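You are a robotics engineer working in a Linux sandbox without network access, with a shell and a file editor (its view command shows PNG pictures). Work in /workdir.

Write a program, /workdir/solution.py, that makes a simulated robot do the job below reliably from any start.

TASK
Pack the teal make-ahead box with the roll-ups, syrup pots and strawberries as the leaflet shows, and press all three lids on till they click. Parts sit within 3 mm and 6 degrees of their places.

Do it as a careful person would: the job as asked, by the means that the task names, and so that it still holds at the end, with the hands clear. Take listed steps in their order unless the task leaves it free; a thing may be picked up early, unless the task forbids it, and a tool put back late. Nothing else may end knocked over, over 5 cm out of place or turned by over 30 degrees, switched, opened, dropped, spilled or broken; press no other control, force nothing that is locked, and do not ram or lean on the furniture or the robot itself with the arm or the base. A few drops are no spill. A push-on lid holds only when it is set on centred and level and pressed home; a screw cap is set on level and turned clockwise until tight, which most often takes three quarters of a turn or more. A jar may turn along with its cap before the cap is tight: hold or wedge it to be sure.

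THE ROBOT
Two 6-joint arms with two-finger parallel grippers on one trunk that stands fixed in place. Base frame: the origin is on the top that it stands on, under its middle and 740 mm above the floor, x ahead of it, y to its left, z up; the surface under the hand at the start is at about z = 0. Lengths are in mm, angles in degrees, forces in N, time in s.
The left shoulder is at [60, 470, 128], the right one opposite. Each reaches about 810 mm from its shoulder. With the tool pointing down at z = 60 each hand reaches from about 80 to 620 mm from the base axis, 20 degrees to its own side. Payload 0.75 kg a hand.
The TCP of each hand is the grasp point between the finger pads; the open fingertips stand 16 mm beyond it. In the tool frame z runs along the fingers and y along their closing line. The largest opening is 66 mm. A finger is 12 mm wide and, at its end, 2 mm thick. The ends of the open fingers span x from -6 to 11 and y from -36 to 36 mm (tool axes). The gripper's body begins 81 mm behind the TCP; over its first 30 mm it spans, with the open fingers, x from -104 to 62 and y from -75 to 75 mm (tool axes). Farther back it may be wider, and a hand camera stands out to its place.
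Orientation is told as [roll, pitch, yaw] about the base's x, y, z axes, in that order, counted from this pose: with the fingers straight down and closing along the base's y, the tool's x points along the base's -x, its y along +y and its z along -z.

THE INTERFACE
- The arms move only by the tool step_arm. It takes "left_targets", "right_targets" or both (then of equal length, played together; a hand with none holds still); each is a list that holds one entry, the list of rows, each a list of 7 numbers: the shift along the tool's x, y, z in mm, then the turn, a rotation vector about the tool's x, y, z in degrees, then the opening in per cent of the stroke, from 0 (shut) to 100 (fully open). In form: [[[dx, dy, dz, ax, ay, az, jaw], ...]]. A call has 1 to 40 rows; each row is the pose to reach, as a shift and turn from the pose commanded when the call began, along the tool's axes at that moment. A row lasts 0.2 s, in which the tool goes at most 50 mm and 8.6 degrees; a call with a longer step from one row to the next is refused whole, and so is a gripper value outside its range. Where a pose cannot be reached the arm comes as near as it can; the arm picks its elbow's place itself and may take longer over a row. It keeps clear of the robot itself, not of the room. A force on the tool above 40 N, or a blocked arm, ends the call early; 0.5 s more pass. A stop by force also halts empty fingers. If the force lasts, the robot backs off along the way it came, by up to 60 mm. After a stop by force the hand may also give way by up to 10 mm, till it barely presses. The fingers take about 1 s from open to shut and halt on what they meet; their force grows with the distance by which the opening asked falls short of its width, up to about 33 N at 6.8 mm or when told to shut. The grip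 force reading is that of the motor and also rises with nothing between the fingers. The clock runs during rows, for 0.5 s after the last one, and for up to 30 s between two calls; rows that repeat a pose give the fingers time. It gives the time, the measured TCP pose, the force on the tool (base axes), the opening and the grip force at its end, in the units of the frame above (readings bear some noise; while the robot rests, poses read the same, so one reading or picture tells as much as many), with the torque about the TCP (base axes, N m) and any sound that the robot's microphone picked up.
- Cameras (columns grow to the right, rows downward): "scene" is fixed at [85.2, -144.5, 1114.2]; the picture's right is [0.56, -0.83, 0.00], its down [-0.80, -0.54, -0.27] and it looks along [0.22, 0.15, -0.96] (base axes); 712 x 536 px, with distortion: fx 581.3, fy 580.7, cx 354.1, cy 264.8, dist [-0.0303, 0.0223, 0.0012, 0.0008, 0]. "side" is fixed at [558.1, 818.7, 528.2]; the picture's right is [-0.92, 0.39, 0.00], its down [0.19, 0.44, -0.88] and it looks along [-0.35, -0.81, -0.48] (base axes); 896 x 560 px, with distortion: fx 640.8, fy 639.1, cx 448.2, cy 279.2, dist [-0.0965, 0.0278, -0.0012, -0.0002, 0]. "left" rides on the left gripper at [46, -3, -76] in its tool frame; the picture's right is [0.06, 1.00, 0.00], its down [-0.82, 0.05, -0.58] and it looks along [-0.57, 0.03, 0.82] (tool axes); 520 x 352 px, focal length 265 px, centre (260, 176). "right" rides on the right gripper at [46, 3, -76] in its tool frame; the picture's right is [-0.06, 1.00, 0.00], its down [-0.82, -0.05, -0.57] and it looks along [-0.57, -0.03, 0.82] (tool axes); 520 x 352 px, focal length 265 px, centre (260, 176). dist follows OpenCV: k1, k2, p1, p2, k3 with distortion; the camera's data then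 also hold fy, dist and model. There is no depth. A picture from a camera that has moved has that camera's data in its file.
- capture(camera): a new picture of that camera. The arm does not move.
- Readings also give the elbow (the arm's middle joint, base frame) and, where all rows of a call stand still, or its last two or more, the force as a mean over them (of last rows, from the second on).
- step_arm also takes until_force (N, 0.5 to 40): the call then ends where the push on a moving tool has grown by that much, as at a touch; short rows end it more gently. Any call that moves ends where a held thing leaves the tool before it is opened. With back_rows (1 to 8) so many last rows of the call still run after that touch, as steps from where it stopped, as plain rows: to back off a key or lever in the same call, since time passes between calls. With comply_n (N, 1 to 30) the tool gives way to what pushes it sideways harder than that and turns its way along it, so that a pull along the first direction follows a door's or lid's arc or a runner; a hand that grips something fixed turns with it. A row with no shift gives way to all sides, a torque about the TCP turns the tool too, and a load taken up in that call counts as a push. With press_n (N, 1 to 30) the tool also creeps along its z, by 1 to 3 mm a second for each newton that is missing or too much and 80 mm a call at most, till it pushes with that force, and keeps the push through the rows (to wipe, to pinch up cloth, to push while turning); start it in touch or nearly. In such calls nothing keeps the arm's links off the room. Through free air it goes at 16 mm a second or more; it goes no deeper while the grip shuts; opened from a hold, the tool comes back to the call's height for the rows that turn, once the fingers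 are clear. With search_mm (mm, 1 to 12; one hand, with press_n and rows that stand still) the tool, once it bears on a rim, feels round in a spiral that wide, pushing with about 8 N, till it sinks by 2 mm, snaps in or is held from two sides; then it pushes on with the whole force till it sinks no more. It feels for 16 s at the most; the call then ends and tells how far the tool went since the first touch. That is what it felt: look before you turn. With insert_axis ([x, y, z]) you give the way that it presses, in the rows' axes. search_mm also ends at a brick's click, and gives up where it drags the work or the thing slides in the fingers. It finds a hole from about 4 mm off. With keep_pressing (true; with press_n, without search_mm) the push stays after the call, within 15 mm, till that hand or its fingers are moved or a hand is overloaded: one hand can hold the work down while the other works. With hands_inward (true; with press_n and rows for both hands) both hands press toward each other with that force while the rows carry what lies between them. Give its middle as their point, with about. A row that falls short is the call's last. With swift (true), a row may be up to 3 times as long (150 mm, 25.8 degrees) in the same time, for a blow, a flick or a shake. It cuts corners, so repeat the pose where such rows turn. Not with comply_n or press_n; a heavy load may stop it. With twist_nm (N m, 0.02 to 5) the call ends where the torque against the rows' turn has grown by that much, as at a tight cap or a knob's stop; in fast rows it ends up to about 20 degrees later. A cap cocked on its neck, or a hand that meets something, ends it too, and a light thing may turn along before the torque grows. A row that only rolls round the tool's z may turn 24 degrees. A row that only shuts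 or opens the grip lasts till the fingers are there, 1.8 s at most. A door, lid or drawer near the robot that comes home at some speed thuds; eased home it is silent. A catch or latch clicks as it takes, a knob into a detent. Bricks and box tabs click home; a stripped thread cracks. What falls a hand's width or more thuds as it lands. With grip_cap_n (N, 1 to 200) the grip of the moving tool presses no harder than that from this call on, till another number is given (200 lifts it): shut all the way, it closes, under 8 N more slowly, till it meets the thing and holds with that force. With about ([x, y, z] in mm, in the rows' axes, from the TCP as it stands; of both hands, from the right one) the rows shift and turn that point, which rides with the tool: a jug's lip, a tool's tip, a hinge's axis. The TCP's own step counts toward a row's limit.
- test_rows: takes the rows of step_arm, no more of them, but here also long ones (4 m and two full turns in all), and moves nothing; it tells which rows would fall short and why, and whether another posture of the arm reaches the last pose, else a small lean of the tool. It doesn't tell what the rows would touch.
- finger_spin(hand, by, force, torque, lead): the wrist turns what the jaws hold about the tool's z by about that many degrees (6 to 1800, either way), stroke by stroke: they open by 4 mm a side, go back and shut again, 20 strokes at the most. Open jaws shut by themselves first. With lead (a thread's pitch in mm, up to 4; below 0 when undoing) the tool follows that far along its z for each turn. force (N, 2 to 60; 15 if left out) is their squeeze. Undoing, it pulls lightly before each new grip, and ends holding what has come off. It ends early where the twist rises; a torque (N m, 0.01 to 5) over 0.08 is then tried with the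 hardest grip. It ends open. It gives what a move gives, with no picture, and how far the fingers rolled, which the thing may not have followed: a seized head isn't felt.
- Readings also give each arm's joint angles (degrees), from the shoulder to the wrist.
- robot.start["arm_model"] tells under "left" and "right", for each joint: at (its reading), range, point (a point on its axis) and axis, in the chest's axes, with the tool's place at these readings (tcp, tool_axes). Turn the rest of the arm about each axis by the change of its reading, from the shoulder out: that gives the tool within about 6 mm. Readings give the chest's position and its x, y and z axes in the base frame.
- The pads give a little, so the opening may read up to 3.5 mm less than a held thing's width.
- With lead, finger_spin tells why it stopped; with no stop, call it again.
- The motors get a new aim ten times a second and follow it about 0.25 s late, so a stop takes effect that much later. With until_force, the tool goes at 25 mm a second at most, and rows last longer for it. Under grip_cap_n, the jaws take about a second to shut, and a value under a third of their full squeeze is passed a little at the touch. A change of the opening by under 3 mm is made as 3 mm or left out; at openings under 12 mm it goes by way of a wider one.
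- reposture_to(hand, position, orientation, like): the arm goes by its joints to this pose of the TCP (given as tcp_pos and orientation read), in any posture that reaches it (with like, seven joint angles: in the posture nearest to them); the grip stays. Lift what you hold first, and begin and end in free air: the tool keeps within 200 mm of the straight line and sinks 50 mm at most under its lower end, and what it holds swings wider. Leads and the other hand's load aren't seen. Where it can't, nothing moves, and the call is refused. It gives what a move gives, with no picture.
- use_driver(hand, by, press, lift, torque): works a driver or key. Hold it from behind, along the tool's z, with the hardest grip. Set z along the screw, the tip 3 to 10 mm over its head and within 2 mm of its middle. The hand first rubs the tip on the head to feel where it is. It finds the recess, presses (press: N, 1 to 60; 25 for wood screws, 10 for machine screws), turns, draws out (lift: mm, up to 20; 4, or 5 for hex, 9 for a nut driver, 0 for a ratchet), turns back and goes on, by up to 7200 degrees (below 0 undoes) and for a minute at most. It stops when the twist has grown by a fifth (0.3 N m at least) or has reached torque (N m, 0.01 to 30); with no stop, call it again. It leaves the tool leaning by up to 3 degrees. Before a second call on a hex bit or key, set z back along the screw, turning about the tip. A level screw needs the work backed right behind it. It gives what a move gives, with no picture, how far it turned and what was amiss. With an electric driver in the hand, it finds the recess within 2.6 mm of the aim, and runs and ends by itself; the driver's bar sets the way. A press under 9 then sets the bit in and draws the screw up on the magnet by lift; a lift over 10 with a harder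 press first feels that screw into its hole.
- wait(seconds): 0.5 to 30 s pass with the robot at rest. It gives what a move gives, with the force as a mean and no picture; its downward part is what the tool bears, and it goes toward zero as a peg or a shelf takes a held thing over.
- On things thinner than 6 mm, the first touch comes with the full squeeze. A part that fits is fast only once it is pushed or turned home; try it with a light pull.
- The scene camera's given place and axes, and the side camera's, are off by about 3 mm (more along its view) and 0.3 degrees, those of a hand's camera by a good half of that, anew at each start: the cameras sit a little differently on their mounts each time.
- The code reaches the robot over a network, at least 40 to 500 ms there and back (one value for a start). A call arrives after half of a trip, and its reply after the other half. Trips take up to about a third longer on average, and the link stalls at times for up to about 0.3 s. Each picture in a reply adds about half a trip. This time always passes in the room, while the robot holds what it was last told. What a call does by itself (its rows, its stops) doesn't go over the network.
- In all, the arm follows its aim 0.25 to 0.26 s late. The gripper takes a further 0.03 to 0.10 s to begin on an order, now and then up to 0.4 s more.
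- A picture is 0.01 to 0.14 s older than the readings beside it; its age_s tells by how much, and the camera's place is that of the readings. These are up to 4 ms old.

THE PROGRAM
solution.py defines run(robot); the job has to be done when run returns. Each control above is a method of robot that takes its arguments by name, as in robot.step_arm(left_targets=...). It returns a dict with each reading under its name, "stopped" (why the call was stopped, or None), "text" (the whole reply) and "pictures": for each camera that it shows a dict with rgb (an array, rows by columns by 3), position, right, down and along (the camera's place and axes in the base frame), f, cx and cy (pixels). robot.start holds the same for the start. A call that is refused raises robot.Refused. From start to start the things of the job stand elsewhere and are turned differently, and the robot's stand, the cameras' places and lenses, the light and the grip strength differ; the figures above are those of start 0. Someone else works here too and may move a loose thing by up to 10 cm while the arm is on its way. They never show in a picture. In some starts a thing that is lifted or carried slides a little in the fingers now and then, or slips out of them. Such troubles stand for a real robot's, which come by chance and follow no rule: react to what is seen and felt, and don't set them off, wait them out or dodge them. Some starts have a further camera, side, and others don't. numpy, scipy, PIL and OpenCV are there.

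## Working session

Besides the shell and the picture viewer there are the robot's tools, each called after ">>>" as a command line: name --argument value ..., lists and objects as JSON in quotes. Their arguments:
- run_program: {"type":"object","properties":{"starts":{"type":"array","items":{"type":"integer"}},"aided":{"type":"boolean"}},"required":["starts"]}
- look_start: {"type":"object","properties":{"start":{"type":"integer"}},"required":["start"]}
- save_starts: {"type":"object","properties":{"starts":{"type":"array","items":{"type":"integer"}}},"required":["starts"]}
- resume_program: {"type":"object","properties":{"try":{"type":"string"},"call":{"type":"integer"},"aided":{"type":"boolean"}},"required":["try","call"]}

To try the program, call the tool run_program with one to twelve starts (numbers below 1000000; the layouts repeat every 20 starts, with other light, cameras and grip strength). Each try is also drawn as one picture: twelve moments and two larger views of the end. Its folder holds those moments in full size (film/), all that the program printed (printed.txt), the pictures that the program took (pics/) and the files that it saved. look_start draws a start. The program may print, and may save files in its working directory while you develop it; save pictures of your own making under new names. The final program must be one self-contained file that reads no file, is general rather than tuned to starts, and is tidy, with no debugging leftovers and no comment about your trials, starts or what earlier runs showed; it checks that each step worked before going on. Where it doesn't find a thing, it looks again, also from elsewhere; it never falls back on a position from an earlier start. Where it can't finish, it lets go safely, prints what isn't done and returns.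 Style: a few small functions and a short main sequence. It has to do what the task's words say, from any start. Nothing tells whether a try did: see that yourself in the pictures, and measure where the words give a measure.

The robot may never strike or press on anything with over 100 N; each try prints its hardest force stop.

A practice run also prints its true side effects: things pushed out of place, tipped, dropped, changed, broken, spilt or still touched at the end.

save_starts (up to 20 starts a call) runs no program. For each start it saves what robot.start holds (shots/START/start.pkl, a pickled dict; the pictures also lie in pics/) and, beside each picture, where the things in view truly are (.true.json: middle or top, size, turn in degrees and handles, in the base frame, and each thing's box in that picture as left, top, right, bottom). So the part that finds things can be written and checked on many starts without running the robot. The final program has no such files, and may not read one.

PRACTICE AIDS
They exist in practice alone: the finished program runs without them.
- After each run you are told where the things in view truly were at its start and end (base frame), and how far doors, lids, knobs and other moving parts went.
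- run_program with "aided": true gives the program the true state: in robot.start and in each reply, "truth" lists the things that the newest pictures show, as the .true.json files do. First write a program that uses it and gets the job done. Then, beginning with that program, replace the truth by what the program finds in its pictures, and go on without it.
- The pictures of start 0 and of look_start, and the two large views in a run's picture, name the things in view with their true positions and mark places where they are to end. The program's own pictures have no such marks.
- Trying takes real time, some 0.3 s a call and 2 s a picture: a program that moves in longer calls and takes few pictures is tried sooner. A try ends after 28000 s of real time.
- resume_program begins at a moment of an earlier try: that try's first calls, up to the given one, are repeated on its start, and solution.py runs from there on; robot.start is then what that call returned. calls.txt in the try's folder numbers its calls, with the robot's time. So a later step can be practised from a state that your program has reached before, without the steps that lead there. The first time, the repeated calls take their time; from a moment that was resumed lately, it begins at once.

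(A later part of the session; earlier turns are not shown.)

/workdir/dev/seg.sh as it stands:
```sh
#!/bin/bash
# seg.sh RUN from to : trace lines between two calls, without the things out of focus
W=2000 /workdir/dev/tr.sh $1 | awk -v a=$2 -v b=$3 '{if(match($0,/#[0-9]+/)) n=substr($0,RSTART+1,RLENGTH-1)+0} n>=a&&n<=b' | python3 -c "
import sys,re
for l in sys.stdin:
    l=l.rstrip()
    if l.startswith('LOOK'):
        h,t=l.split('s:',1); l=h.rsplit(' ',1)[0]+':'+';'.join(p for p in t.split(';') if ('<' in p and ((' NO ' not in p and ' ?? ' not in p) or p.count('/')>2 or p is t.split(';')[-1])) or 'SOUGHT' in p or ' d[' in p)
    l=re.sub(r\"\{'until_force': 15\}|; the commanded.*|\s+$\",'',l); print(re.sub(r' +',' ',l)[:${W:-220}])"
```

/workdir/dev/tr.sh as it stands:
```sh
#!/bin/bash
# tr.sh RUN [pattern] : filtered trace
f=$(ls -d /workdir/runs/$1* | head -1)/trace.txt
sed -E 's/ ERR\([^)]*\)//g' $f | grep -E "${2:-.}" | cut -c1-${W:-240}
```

```bash
cd /workdir; python3 dev/score.py 039; W=260 dev/seg.sh 039_start85 0 700 | awk '/have missed/&&!f{f=NR} {a[NR]=$0} END{for(i=f-16;i<f+75;i++) print a[i]}' | cut -c1-200
```

```text
039_start83  divid: 0.3 divid: 1.1 rack: 0.9 roll-: 0.8 1.0 0.5 0.0 pot: 1.2 1.1 lid: 1.1 1.1 straw: 2.1 1.7 lid: 2.0
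039_start84  divid: 0.1 divid: 1.7 rack: 0.3 roll-: 1.1 2.2 1.8 0.8 pot: 0.6 1.1 lid: 1.1 0.8 straw: 0.4 1.8 lid: 1.4
039_start85  divid: 0.0 divid: 0.3 rack: 0.3 roll-: 294.4! 1.7 2.3 1.3 pot: 493.0! 418.0! lid: 228.7! 342.3! straw: 296.2/-90°! 221.2/-90°! lid: 381.9!
039_start86  divid: 1.0 divid: 2.0 rack: 1.2 roll-: 0.7 1.1 2.6 1.1 pot: 0.8 0.8 lid: 0.8 0.8 straw: 3.7/-8°! 1.0 lid: 1.4
039_start87  divid: 1.0 divid: 1.3 rack: 0.7 roll-: 0.3 0.2 0.5 0.8 pot: 0.8 1.8 lid: 1.8 0.8 straw: 0.4 2.4 lid: 1.4
039_start88  divid: 0.7 divid: 0.7 rack: 2.0 roll-: 2.8! 2.0 2.8! 2.0 pot: 0.6 0.9 lid: 0.2 0.6 straw: 10.7/-45°! 1.6 lid: 390.6!
039_start89  divid: 1.0 divid: 0.3 rack: 1.6 roll-: 1.3 0.3 1.2 0.9 pot: 0.8 0.2 lid: 0.2 0.8 straw: 1.3 1.3 lid: 1.0
039_start90  divid: 1.0 divid: 0.7 rack: 2.1 roll-: 3.2! 3.0! 2.1 2.9! pot: 0.8 0.8 lid: 0.8 0.8 straw: 1.3 1.0 lid: 2.0
039_start91  divid: 1.0 divid: 1.1 rack: 1.0 roll-: 0.3 0.8 0.5 3.0! pot: 0.8 0.4 lid: 1.1 0.8 straw: 0.4 1.0 lid: 1.0
039_start92  divid: 1.0 divid: 0.7 rack: 2.1 roll-: 1.6 2.2 2.8! 2.4 pot: 1.1 0.8 lid: 0.8 1.1 straw: 0.7 2.0 lid: 1.4
039_start93  divid: 0.1 divid: 0.7 rack: 1.2 roll-: 2.0 1.6 1.0 1.4 pot: 0.8 0.6 lid: 0.6 0.8 straw: 1.7 1.0 lid: 0.0
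039_start94  divid: 0.9 divid: 1.2 rack: 1.0 roll-: 2.0 2.1 1.9 1.1 pot: 0.8 1.1 lid: 1.1 0.8 straw: 1.7 1.0 lid: 1.0
LOOK 109 #286 right: box <0.89/0.79/3 0.91/0.80/2>; rack <0.76/0.60/0 0.77/0.60/0>; roll-up <0.68/0.68/0 0.69/0.69/0>
CHECK roll-up True offset [0.67 0.28 0.13] tries 1 rel [-0.2 -1.2 0.2 -0.1 0.1 -0.1] TRUE in box (-53.0 -25.0 21.0 | -1.0 tilt 0.0) 9
-- fill roll-up
-- approach roll-up left
 #287 t=438 r (295.2 -141.1 211.8 | -70.2 tilt 32.1) o66.0 F[-2.0, -1.4, -0.5] g0.1 miss [-0. -0.4 0.6]
 #288 t=442 l (492.9 295.1 134.6 | 108.0 tilt 11.1) o66.0 F[-3.9, 1.8, -0.8] g0.0 miss [ 1.3 3.2 -1.4]
LOOK 110 #289 left: roll-up <0.97/0.97/1 0.96/0.96/0>
 #290 t=444 l (489.9 267.8 93.7 | 107.7 tilt 11.3) o66.0 F[0.9, -0.6, 0.9] g0.0 miss [-1.1 -0.8 -2. ]
LOOK 111 #291 left: roll-up <0.92/0.92/0 0.95/0.95/0>
CHECK roll-up False offset [218.63 1.79 18.41] tries 0 rel [ 204.3 -256.7 1.8 0. -0. 18.4]
-- grasp roll-up left
 #292 t=446 l (489.2 267.9 91.8 | 107.8 tilt 11.4) o42.2 F[-0.6, 0.5, 0.5] g0.1
 #293 t=448 l (482.9 266.2 56.2 | 107.8 tilt 11.0) o42.2 F[0.3, -0.6, 1.1] g0.0 miss [-0.7 -0. 0.4]
LOOK 112 #294 left: roll-up <0.93/0.92/1 0.94/0.94/0>
 #295 t=451 l (482.2 252.8 31.9 | 107.7 tilt 11.6) o42.2 F[-3.0, 1.3, 1.4] g0.0 miss [-1.1 0.4 -1.2]
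 #296 t=457 l (485.9 252.5 31.7 | 108.0 tilt 10.9) o29.6 F[-0.1, 1.2, 1.3] g1.1 {'grip_cap_n': 1.5}
PRINT Setback: the fingers have missed the roll-up
-- recover
 #297 t=458 l (485.0 251.4 31.7 | 108.0 tilt 11.0) o38.8 F[-0.7, 0.4, 0.4] g0.0
 #298 t=460 l (490.5 253.6 86.5 | 107.4 tilt 12.6) o38.8 F[0.8, -0.7, -1.8] g0.1
 #299 t=462 l (501.8 258.2 168.1 | 107.1 tilt 11.4) o38.8 F[-4.9, 1.5, -1.1] g0.0
-- approach roll-up left
 #300 t=464 l (491.7 294.7 124.1 | 107.8 tilt 12.5) o65.6 F[5.7, -1.6, 0.8] g0.1 miss [ -0.1 2.8 -11.6]
 #301 t=465 l (491.5 292.1 135.2 | 107.7 tilt 10.8) o65.6 F[5.3, -0.9, 0.8] g0.0 miss [-0.3 0.2 -0.6]
LOOK 113 #302 left: roll-up <0.94/0.94/2 0.95/0.95/0>
 #303 t=466 l (490.4 269.2 94.7 | 107.6 tilt 11.1) o65.6 F[0.7, -0.1, 0.5] g0.0 miss [-0.6 0.6 -1. ]
LOOK 114 #304 left: roll-up <0.94/0.94/1 0.94/0.94/0>
CHECK roll-up False offset [218.66 1.77 18.3 ] tries 0 rel [ 204.3 -256.7 1.7 -0. 0. 18.3]
-- grasp roll-up left
 #305 t=469 l (490.4 269.2 93.3 | 107.7 tilt 11.1) o40.8 F[0.2, -0.7, 0.5] g0.0
 #306 t=471 l (484.6 267.2 56.4 | 107.8 tilt 11.2) o40.8 F[1.4, -1.3, 0.8] g0.1 miss [1. 1. 0.7]
LOOK 115 #307 left: roll-up <0.94/0.94/1 0.96/0.96/0>
 #308 t=474 l (482.5 253.0 33.1 | 107.4 tilt 11.2) o40.8 F[0.4, 0.6, 0.5] g0.0 miss [-0.8 0.5 0.1]
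 #309 t=479 l (484.7 254.3 31.0 | 107.8 tilt 10.7) o28.9 F[4.3, 0.1, 2.8] g2.9 {'grip_cap_n': 1.5}
PRINT Setback: the fingers have missed the roll-up
-- recover
 #310 t=481 l (484.9 254.3 31.0 | 107.8 tilt 10.7) o37.7 F[1.4, 0.1, 1.0] g0.1
 #311 t=483 l (487.6 255.2 84.5 | 107.2 tilt 12.8) o37.7 F[0.3, 0.0, -1.8] g0.1
 #312 t=485 l (499.2 258.5 165.8 | 106.9 tilt 11.6) o37.7 F[-4.2, 1.7, -2.0] g0.0
-- approach roll-up left
 #313 t=492 l (469.4 220.0 123.3 | -72.2 tilt 9.7) o66.0 F[3.7, -1.9, 0.8] g0.0 miss [ 0.4 2.5 -12.5]
 #314 t=494 l (469.2 219.8 133.3 | -72.1 tilt 10.7) o66.0 F[1.1, -1.2, -0.2] g0.1 miss [ 0.1 2.3 -2.5]
LOOK 116 #315 left: roll-up <0.39/0.40/3 0.99/0.99/1> d[ 0.6 2.6 -0. 0. 0. -3.2]
 #316 t=495 l (467.2 241.3 96.9 | -75.7 tilt 11.1) o66.0 F[3.2, -2.1, 0.2] g0.1 miss [0.8 0.1 1.2]
LOOK 117 #317 left: roll-up <0.99/0.99/0 0.99/0.99/0>
CHECK roll-up False offset [218.14 1.76 15.1 ] tries 0 rel [ 204.1 -254.2 1.7 -0. 0.1 15.1]
-- grasp roll-up left
 #318 t=498 l (466.0 241.1 97.0 | -75.8 tilt 11.0) o41.8 F[2.3, -1.5, -1.2] g0.1
 #319 t=501 l (473.3 242.1 55.1 | -76.0 tilt 10.8) o41.8 F[0.1, 0.0, 1.6] g0.0 miss [-0.8 -0.9 -0.6]
LOOK 118 #320 left: roll-up <0.96/0.96/0 0.96/0.96/0>
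 #321 t=503 l (475.1 255.7 32.7 | -75.8 tilt 10.9) o41.8 F[-0.5, -0.7, 1.6] g0.1 miss [-0.2 -1. -0.3]
 #322 t=509 l (472.7 255.3 30.0 | -76.2 tilt 10.7) o26.2 F[-0.5, -0.2, 3.8] g4.4 {'grip_cap_n': 1.5}
 #323 t=511 l (473.1 255.0 57.7 | -76.0 tilt 10.7) o0.0 F[0.4, 0.5, -1.6] g25.9 miss [ 0.4 -0.3 2.7]
LOOK 119 #324 left: roll-up <0.46/0.46/2 0.51/0.51/2 0.72/0.72/4> d[-0. -0.2 0. 0. 9.3 -3.6]
-- insert roll-up left
-- carry roll-up left
 #325 t=514 l (471.8 255.1 128.2 | -76.2 tilt 10.6) o0.0 F[0.4, 0.8, -2.1] g25.6 miss [-0.1 0.6 -0.3]
 #326 t=522 l (223.4 53.4 122.0 | 93.0 tilt 14.6) o0.0 F[1.0, -1.8, -0.5] g25.3 miss [0.1 0.6 0.5]
LOOK 120 #327 left: box <1.00/0.97/0 1.00/0.98/0>; rack <0.95/0.90/0 0.96/0.91/0>; roll-up ?? <0.43/0.43/6 0.46/0.44/3 0.42/0.40/2>
LOOK 121 #328 right: box <0.88/0.72/2 0.89/0.73/1>; rack <0.71/0.56/1 0.74/0.56/0>; roll-up NO <0.01/0.01/0 0.02/0.02/1 0.02/0.02/0>
 #330 t=534 l (480.9 252.3 41.0 | -71.4 tilt 15.3) o0.0 F[-0.9, -0.2, 13.0] g25.7 miss [ 4.9 -2.2 10.1]
 #331 t=535 l (480.8 252.0 39.1 | -72.0 tilt 15.0) o0.0 F[1.2, -1.4, 14.4] g25.8 miss [ 4.8 -2.5 8.2]
-- let_go roll-up left
 #332 t=538 l (486.3 254.4 44.5 | -71.6 tilt 15.6) o40.8 F[1.7, 0.1, 4.3] g0.1
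 #333 t=540 l (477.6 243.8 95.6 | -71.4 tilt 15.5) o40.8 F[0.7, 0.2, -2.1] g0.0 miss [ 1.1 -0.2 -0.2]
PRINT Setback: the roll-up has tipped in the fingers
-- recover
 #334 t=542 l (461.3 231.3 162.5 | -71.7 tilt 15.5) o40.8 F[0.3, -0.1, -2.2] g0.0
-- approach roll-up left
 #335 t=550 l (502.7 291.2 135.5 | 104.3 tilt 11.0) o66.0 F[-5.0, 1.6, -1.6] g0.0 miss [ 0.5 0.5 -0.2]
LOOK 122 #336 left: roll-up <0.17/0.17/1 0.88/0.88/12> d[ -1.6 8.2 -0.1 -0. -0.2 -15.2]
 #337 t=551 l (495.0 259.4 94.5 | 89.2 tilt 11.2) o66.0 F[-0.6, 0.2, 1.0] g0.0 miss [-0.7 -1. -1.2]
LOOK 123 #338 left: roll-up <0.88/0.86/1 0.87/0.86/1>
CHECK roll-up False offset [214.66 1.74 0.43] tries 1 rel [ 200. -257. 1.4 0. -0.4 -0.1] TRUE in box (-249.0 285.0 19.0 | 179.0 tilt 0.0) 12
-- grasp roll-up left
 #339 t=554 l (495.0 259.9 92.7 | 88.9 tilt 11.3) o40.8 F[-0.3, 1.0, -0.4] g0.1
 #340 t=556 l (488.9 260.4 56.0 | 89.0 tilt 11.0) o40.8 F[0.1, 0.0, 0.3] g0.0 miss [0.9 0.1 0.3]
LOOK 124 #341 left: roll-up <0.85/0.84/2 0.85/0.84/2>
 #342 t=559 l (483.3 247.6 32.1 | 89.4 tilt 11.1) o40.8 F[1.3, -0.3, 0.9] g0.0 miss [-0. 0.2 -0.2]
 #343 t=565 l (484.0 247.9 30.4 | 89.5 tilt 10.9) o31.6 F[3.6, -0.3, 2.7] g1.4 {'grip_cap_n': 1.5}
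PRINT Setback: the fingers have missed the roll-up
-- recover
 #344 t=566 l (482.7 246.1 30.2 | 89.6 tilt 10.9) o40.5 F[-0.3, -0.4, 0.6] g0.1
 #345 t=568 l (488.3 245.9 83.3 | 88.9 tilt 13.0) o40.5 F[0.0, 0.3, -1.9] g0.1
 #346 t=570 l (501.2 246.0 165.8 | 88.7 tilt 11.4) o40.5 F[-5.3, 2.0, -2.4] g0.1
-- approach roll-up left
 #347 t=577 l (458.6 221.4 121.8 | -90.5 tilt 9.3) o65.6 F[3.4, -1.0, 0.5] g0.1 miss [ -0.1 2.7 -13.8]
 #348 t=578 l (459.2 219.1 135.8 | -90.6 tilt 10.8) o65.6 F[1.0, -1.1, -1.0] g0.0 miss [0.6 0.4 0.3]
LOOK 125 #349 left: roll-up <0.93/0.92/12 1.00/0.98/1> d[-0.3 2.1 -0.1 0. -0.1 -1. ]
 #350 t=580 l (464.1 241.3 94.4 | -91.7 tilt 10.9) o65.6 F[0.1, -0.4, 1.0] g0.2 miss [-0.3 0.7 -1.3]
LOOK 126 #351 left: roll-up <0.98/0.95/1 0.97/0.94/1>
```

```bash
cd /workdir && wc -l dev/src/*.py && cat dev/src/a_geometry.py dev/src/c_parts.py
```

```text
  172 dev/src/a_geometry.py
  206 dev/src/b_vision.py
  204 dev/src/c_parts.py
   70 dev/src/d_belief.py
  234 dev/src/e_arm.py
  251 dev/src/f_room.py
  540 dev/src/g_job.py
 1677 total
"""Packs the make-ahead box as its leaflet shows and presses the three lids on.

The scene camera finds the things; the hand cameras measure them by matching
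outlines of known shapes. The same pictures calibrate the arms, whose motor
readings are some degrees off. Lengths are in mm, angles in degrees.
"""
from collections import namedtuple
from contextlib import suppress
from dataclasses import dataclass
from functools import lru_cache
from itertools import islice, product

import cv2
import numpy as np
from numpy.linalg import inv, norm
from scipy import ndimage
from scipy.linalg import block_diag
from scipy.signal import fftconvolve
from scipy.spatial import ConvexHull
from scipy.spatial.transform import Rotation


# ---------------------------------------------------------------- geometry

def pose(place=(0, 0, 0), turn=(0, 0, 0)):
    """A 4 x 4 pose from a place and a rotation vector."""
    T = np.eye(4)
    T[:3, :3] = cv2.Rodrigues(np.radians(np.asarray(turn, float)))[0]
    T[:3, 3] = place
    return T


def level(x=0, y=0, z=0, yaw=0):
    return pose((x, y, z), (0, 0, yaw))


def twist(T):
    """The place and the rotation vector of a pose, as six numbers."""
    return np.r_[T[:3, 3], Rotation.from_matrix(T[:3, :3]).as_rotvec(degrees=True)]


def nudged(T, step):
    return T @ pose(step[:3], step[3:])


DOWN = pose(turn=(0, 180, 0))


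def raised(T, height):
    return level(z=height) @ T


def adjoint(T):
    """Turns small steps of the frame T into steps of the frame that T is told in."""
    R = T[:3, :3]
    return np.block([[R, np.radians(np.cross(T[:3, 3], R, axisb=0, axisc=0))], [0 * R, R]])


def heading(T):
    return np.degrees(np.arctan2(T[1, 0], T[0, 0]))


def upright(T, z=None):
    """The level pose with the same place and heading, or else at this height."""
    return level(T[0, 3], T[1, 3], T[2, 3] if z is None else z, heading(T))


def apart(A, B):
    """The distance between two poses, seen from above."""
    return norm(A[:2, 3] - B[:2, 3])


def wrap(angle, period=360):
    return (angle + period / 2) % period - period / 2


def carried(T, points):
    return np.asarray(points, float) @ T[:3, :3].T + T[:3, 3]


def variances(*spreads):
    return np.diag(np.square(np.array(spreads, float)))


def block(xs, ys, zs):
    return np.array([(x, y, z) for x in xs for y in ys for z in zs], float)


def lathe(profile, sides=32):
    """The corners of a round solid from its (radius, height) profile."""
    a = np.arange(sides) * 2 * np.pi / sides
    return np.vstack([np.c_[r * np.cos(a), r * np.sin(a), np.full(sides, z)] for r, z in profile])


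def rounded(x, y, radius, profile, steps=3):
    """Copies of an (outset, height) profile round a rectangle with round corners."""
    out, z = np.array(profile, float).T
    loop = []
    for k, (sx, sy) in enumerate([(1, 1), (-1, 1), (-1, -1), (1, -1)]):
        for a in (k + np.linspace(0, 1, steps + 1)) * np.pi / 2:
            loop.append(np.c_[sx * (x - radius) + (radius + out) * np.cos(a),
                              sy * (y - radius) + (radius + out) * np.sin(a), z])
    return loop


def wall(loop):
    """The convex pieces between neighbouring profiles of a closed loop."""
    return [np.r_[a, b] for a, b in zip(loop, loop[1:] + loop[:1]) if norm(a - b) > 1e-6]


class Shape:
    """A union of convex solids, with sample points along its edges."""

    def __init__(self, solids, spacing=3.0):
        hulls = [ConvexHull(points) for points in solids]
        self.corners = [h.points[h.vertices] for h in hulls]
        self.planes = [np.unique(h.equations.round(5), axis=0) for h in hulls]
        every = np.vstack(self.corners)
        self.bounds = block(*zip(every.min(0), every.max(0)))
        samples = []
        for k, hull in enumerate(hulls):
            rows = self._edge_samples(hull, spacing)
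            for planes in self.planes[:k] + self.planes[k + 1:]:
                rows = rows[(rows[:, :3] @ planes[:, :3].T + planes[:, 3]).max(1) > 0.02]
            samples.append(rows)
        samples = np.vstack(samples)
        self.points, self.along, self.face_a, self.face_b = np.split(samples[:, :12], 4, axis=1)
        self.length, self.broad_a, self.broad_b = samples[:, 12], samples[:, 13] > 20, samples[:, 14] > 20
        self.sharp = (self.face_a * self.face_b).sum(1) < 0.6

    @staticmethod
    def _edge_samples(hull, spacing):
        rows, normals = [], hull.equations[:, :3]
        for i, triangle in enumerate(hull.simplices):
            for corner, j in enumerate(hull.neighbors[i]):
                if j > i and normals[i] @ normals[j] < 0.9999:
                    a, b = hull.points[np.delete(triangle, corner)]
                    size = norm(b - a)
                    n = max(1, round(size / spacing))
                    breadths = norm(np.cross(hull.points[hull.simplices[[i, j]]] - a, b - a), axis=2).max(1) / size
                    rows += [[*(a + (b - a) * (m + 0.5) / n), *(b - a) / size,
                              *normals[i], *normals[j], size / n, *breadths] for m in range(n)]
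        return np.array(rows)

    @staticmethod
    def _near(seen, rays, grow):
        """Which rays pass through the rectangle round these points of a camera's frame."""
        if seen[:, 2].min() < 5:
            return np.full(len(rays), seen[:, 2].max() > 5)
        flat, margin = seen[:, :2] / seen[:, 2:], (2 * abs(grow) + 0.1) / seen[:, 2].min()
        return ((rays[:, :2] > flat.min(0) - margin) & (rays[:, :2] < flat.max(0) + margin)).all(1)

    def depth(self, T, rays, grow=0.0):
        """How deep the rays (x, y, 1) of a camera go before they meet the shape at T."""
        depth, back = np.full(len(rays), np.inf), inv(T)
        if not self._near(carried(T, self.bounds), rays, grow).any():
            return depth
        origin, ways = back[:3, 3], rays @ back[:3, :3].T
        for corners, planes in zip(self.corners, self.planes):
            near = self._near(carried(T, corners), rays, grow)
            if near.any():
                slope = ways[near] @ planes[:, :3].T + 1e-12
                t = -(planes[:, :3] @ origin + planes[:, 3] - grow) / slope
                enter, leave = np.where(slope < 0, t, 0).max(1), np.where(slope > 0, t, np.inf).min(1)
                depth[near] = np.minimum(depth[near], np.where(enter < leave, enter, np.inf))
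        return depth

    def gap(self, points):
        """About how far the nearest of these points is from the shape, up to 15; negative inside."""
        low, high = self.bounds[0] - 15, self.bounds[-1] + 15
        points = points[((points > low) & (points < high)).all(1)]
        return min((points @ planes[:, :3].T + planes[:, 3]).max(1).min(initial=15) for planes in self.planes)


# ---------------------------------------------------------------- the parts
# A part's origin is the middle of its underside, a roll-up's is on its axis.
# The box's x points to its pot end.

SIGNS = (-1, 1)
TRAY_FLOOR = 4.3


def box_solids():
    solids = wall(rounded(114.8, 93, 6.8, [(-3.2, 0), (0, 3.2), (0, 55.2), (-0.8, 56), (-2.2, 56),
                                           (-3, 55.2), (-3, 0.5)]))
    ring = wall(rounded(21.65, 21.65, 21.65, [(0, 1), (0, 10.9), (-2.15, 10.9), (-2.15, 1)], 4))
    for s in SIGNS:
        solids += [block((17, 58), (s * y - 1.43, s * y + 1.43), (1, 13)) for y in (20.55, 73.55)]
        solids += [block((56.6, 59.4), (s * 19.4, s * 74.7), (1, 13.01))]
        solids += [block((8.1 + k * 2.6, 8.1 + k * 5.45), (s * 83.3, s * 91), (1, 42.5)) for k in SIGNS]
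        solids += [block((106, 113), (s * 2.6, s * 5.45), (1, 42.5))]
        solids += [piece + (83.2, s * 47, 0) for piece in ring]
    return solids + [block((-112.3, 112.3), (-90.5, 90.5), (0.6, 3))]


def divider_solids(half, ribs):
    plate = np.r_[block((4.7 - half, half - 4.7), (-2, 2), [0]), block((-half, half), (-2, 2), (4.7, 46))]
    return [plate] + [block((s * 2.6, s * 5.5), (-6, 6), (0.2, 38.5)) for s in SIGNS if ribs]


def rack_solids():
    solids = [block((-54, 54), (-86, 86), (0, 3)), block((-29.8, 29.8), (-1.8, 1.8), (1, 40))]
    for s in SIGNS:
        for k in SIGNS:
            solids += [block((s * 50.9, s * 53.9), (k * 12, k * 79), (1, 12))]
            solids += [block((s * 31.2, s * 36.9), (k * y - 1.85, k * y + 1.85), (1, 15))
                       for y in (10.5, 41.65, 48.6, 79.7)]
    return solids


def roll_solids():
    profile = [(10.7, -47.6), (12.8, -44.8), (12.8, 44.8), (10.7, 47.6)]
    return [lathe(profile)[:, [2, 0, 1]]]


def pot_solids():
    collar = rounded(21.4, 21.4, 21.4, [(0, 26.5), (0, 33), (-1.9, 33), (-1.9, 26.5)], 6)
    return [lathe([(18.3, 0), (19.4, 26.6)])] + wall(collar)


def berry_solids():
    profile = [(7.4, -18.5), (11.1, -17.5), (15.1, -12), (16.6, -5), (15.4, 2), (13.2, 9), (9.7, 16),
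               (5.6, 22), (1.5, 23.6)]
    lying = level(-0.95, -0.3, 14.2, -9.3) @ pose(turn=(0, 24.2, 0))
    return [carried(lying, lathe(profile, 24)[:, [2, 0, 1]])]


def handle_solids():
    return [np.vstack(rounded(34.8, 7.8, 2, [(0, 12), (0, 25.3), (-1.7, 27)], 2))]


def tray_solids():
    rim = [(-1, 0), (0, 3), (0, 9.5), (-1, 10.5), (-2.5, 10.5), (-3.5, 9.5), (-4, 0.2)]
    return wall(rounded(160, 155, 14, rim)) + [np.vstack(rounded(158, 153, 12, [(0, 0.1), (0, TRAY_FLOOR)]))]


def both_fingers(finger, opening):
    return [(np.array(finger) + (0, opening / 2, 0)) * (1, s, 1) for s in SIGNS]


PAD = (3, 0, 16)          # the middle of the fingertips, in the tool's frame
FINGER_OUTLINE = [(8.75, 0, 16), (-1.5, 0, 16), (23.2, 36.7, -60), (-29.85, 7.9, -62)]
FINGER = np.r_[block((-1.5, 8.75), (0, 1.5), [16]), block((-18, 18), (1, 18.5), [-24]),
               block((-28, 29), (2.5, 26), [-48]), block((-22, 22), (3, 26), [-78])]
HAND = [block((-22, 22), (-75, 75), (-105, -78.5)), block((-35, 25), (-30, 30), (-240, -100)),
        block((-104, -30), (-32, 32), (-150, -101))]
CAMERA = block((30, 70), (-24, 24), (-100, -62))
HAND_SKIN = Shape(HAND + [CAMERA], 25).points


@lru_cache
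def hand_shape(opening):
    return Shape(both_fingers(FINGER, opening) + HAND + [CAMERA], 5)


def contrast(more, less, gain):
    """A tint that tells how much the colour channels 'more' outweigh the channels 'less'."""
    def tint(colours):
        a, b = colours[..., more].mean(-1), colours[..., less].mean(-1)
        return gain * (a - b) / (a + b + 20)
    return tint


def teal(colours):
    return np.clip(contrast([1, 2], [0], 5)(colours), -0.1, 1)


def white(colours):
    return np.log(colours.min(-1) + 20)


def bright(colours):
    return 2 * white(colours)


def golden(colours):
    red, green, blue = np.moveaxis(colours, -1, 0)
    hue = (green - blue) / (abs(red - blue) + 3) + 0.3 * blue / (red + 5)
    return np.clip(np.minimum(WARM(colours), 7.5 * (hue - 0.45)), -0.3, 2)


def yellow(colours):
    red, green, blue = np.moveaxis(colours, -1, 0)
    return np.clip(4 * np.minimum(2 * green - red - blue, red - blue) / (green + 20), -0.1, 2.5)


def black(colours):
    return np.clip((110 - colours.max(-1)) / 50, 0, 1)


WARM, COOL, RED = contrast([0], [2], 2.5), contrast([2], [0], 4), contrast([0], [1], 2.5)
TEAL_RANGE = ((160, 200), (0.36, 2), (20, 999))
WHITE_RANGE = ((-99, 999), (-1, 0.36), (105, 999))
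ROUND, HALVES = range(0, 360, 15), (0, 180)


@dataclass(eq=False)
class Kind:
    """A kind of thing: how it looks, and how it is held."""

    name: str
    count: int
    solids: list
    tints: list               # functions of colour, one of which falls across its silhouette
    colours: list             # bounds of hue, saturation and value
    coloured: int = 1         # so many of the first solids show those colours
    rim: float = 0            # the radius of a round rim by which it is told sooner than by colour
    clear: tuple = ()         # further solids, which are milky and show no sure outline
    turns: tuple = HALVES     # the turns about z that leave it the same
    twins: tuple = (0,)       # the turns at which it looks much alike
    holds: tuple = ()         # x, y, z where the fingers may close on it, and the yaw of their closing line from y
    past: float = 0           # how far the fingertips go past that point
    peek: float = 0           # how far back the open hand has to stay for its camera to see the near end
    width: float = 0          # between the fingers
    squeeze: float = 200      # N
    leans: tuple = ((0, 0, 0),)  # how the tool may lean sideways and backward, and twist
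    slants: tuple = ()        # further leans, good only for fishing it out of a corner
    soft: bool = False        # it flattens in the grip
    vague: float = 0          # the share by which its size may seem to differ
    swing: tuple = (0.3, 2.5, 0.3)  # how far it is apt to turn between the fingers, in the tool's axes
    axes: tuple = (0, 2)      # those of its axes whose direction can be seen

    def __post_init__(self):
        self.shape = Shape(self.solids)
        self.body = Shape([*self.solids, *self.clear]) if self.clear else self.shape
        self.bottom, self.top = self.body.bounds[[0, -1], 2]

    def doubt(self, shift, rise, tilt):
        """A covariance of its pose, with a yaw that moves its ends about as far as the shift."""
        yaw = 0 if self.turns is ROUND else np.degrees(0.8 * shift / abs(self.shape.bounds[:, :2]).max())
        return variances(shift, shift, rise, tilt, tilt, yaw + 0.1)

    def grips(self, leans):
        """The poses in which the tool can hold it, apart from those that its symmetry gives."""
        spins = HALVES if len(self.turns) == 1 else [0]
        return [level(*hold) @ level(yaw=spin) @ pose(turn=lean) @ DOWN @ pose((-PAD[0], 0, self.past - PAD[2]))
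                for hold, spin, lean in product(self.holds, spins, leans)]

    def encloses(self, other, T):
        """Whether the middle of another kind of thing at T lies within its bounds."""
        middle, bounds = carried(T, other.shape.bounds.mean(0)), self.body.bounds
        return (abs(middle - bounds.mean(0)) < np.ptp(bounds, axis=0) / 2 + 2).all()

    def fills(self, opening):
        """Whether fingers that have shut to this opening hold it."""
        return max(1.5, self.width - 8) < opening < self.width + 3


TRAY = Kind("tray", 2, tray_solids(), [COOL], [((-99, 999), (-1, 0.35), (35, 999))], coloured=16, twins=(0, 90))
BOX = Kind("box", 1, box_solids(), [teal], [TEAL_RANGE], coloured=16, turns=(0,), twins=HALVES, vague=0.006,
           holds=[(-113.3, 0, 42, 90), (-14, 91.5, 42), (-14, -91.5, 42)], past=12, width=3, swing=(3, 3, 1))
LID = Kind("box lid", 1, handle_solids(), [teal], [TEAL_RANGE],
           clear=[block((-118.5, 118.5), (-96.5, 96.5), (0, 12))],
           holds=[(0, 0, 21)], past=4, width=15.6, leans=[(0, lean, 0) for lean in (0, -14, 14)])
RACK = Kind("rack", 1, rack_solids(), [WARM], [((17, 31), (0.5, 2), (90, 999))],
            holds=[(0, 0, 30)], past=10, width=3.6)
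LONG = Kind("long divider", 1, divider_solids(88.5, True), [white], [WHITE_RANGE],
            holds=[(0, 0, 32)], past=6, width=12, leans=[(0, lean, 0) for lean in (0, -20, 20)])
SHORT = Kind("short divider", 1, divider_solids(50, False), [white], [WHITE_RANGE],
             holds=[(0, 0, 37)], past=10, width=4, leans=[(0, lean, 0) for lean in (0, -20, 20)])
ROLL = Kind("roll-up", 4, roll_solids(), [golden], [((27, 40), (0.56, 2), (40, 999))], axes=(0,),
            holds=[(0, 0, 0)], past=5, peek=13, width=25.6, squeeze=1.5, soft=True, vague=0.015,
            leans=[(lean, 0, 0) for lean in (0, -11, 11, -17, 17)])
CAP = Kind("pot lid", 2, [lathe([(24.1, 0), (24.1, 10.5)])], [yellow], [((39, 62), (0.52, 2), (60, 999))],
           turns=ROUND, axes=(2,), holds=[(0, 0, 6)], past=3.5, width=48, squeeze=8,
           leans=[(0, lean, 0) for lean in (0, 12, 24)])
BERRY = Kind("strawberry", 2, berry_solids(), [RED], [((-15, 12), (0.5, 2), (30, 999))],
             turns=(0,), twins=range(0, 360, 30), axes=(0,),
             holds=[(0, 0, 11.2, 90)], past=6.5, width=43, squeeze=5, swing=(1, 0, 1), vague=0.025,
             leans=[(0, lean, 0) for lean in (0, -10, 10)],
             slants=list(product((0, -12, 12), (0, -12, 12), (0, -20, 20))))
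POT = Kind("syrup pot", 2, pot_solids(), [contrast([0], [1], 5), bright],
           [((8, 29), (0.25, 2), (40, 999)), WHITE_RANGE],     # glare may turn the syrup white
           rim=20, turns=ROUND, axes=(2,), holds=[(0, 0, 29.5)], past=7, width=42, squeeze=8,
           leans=[(0, lean, 0) for lean in (0, -12)])
KINDS = [TRAY, BOX, LID, RACK, ROLL, CAP, BERRY, LONG, SHORT, POT]
```

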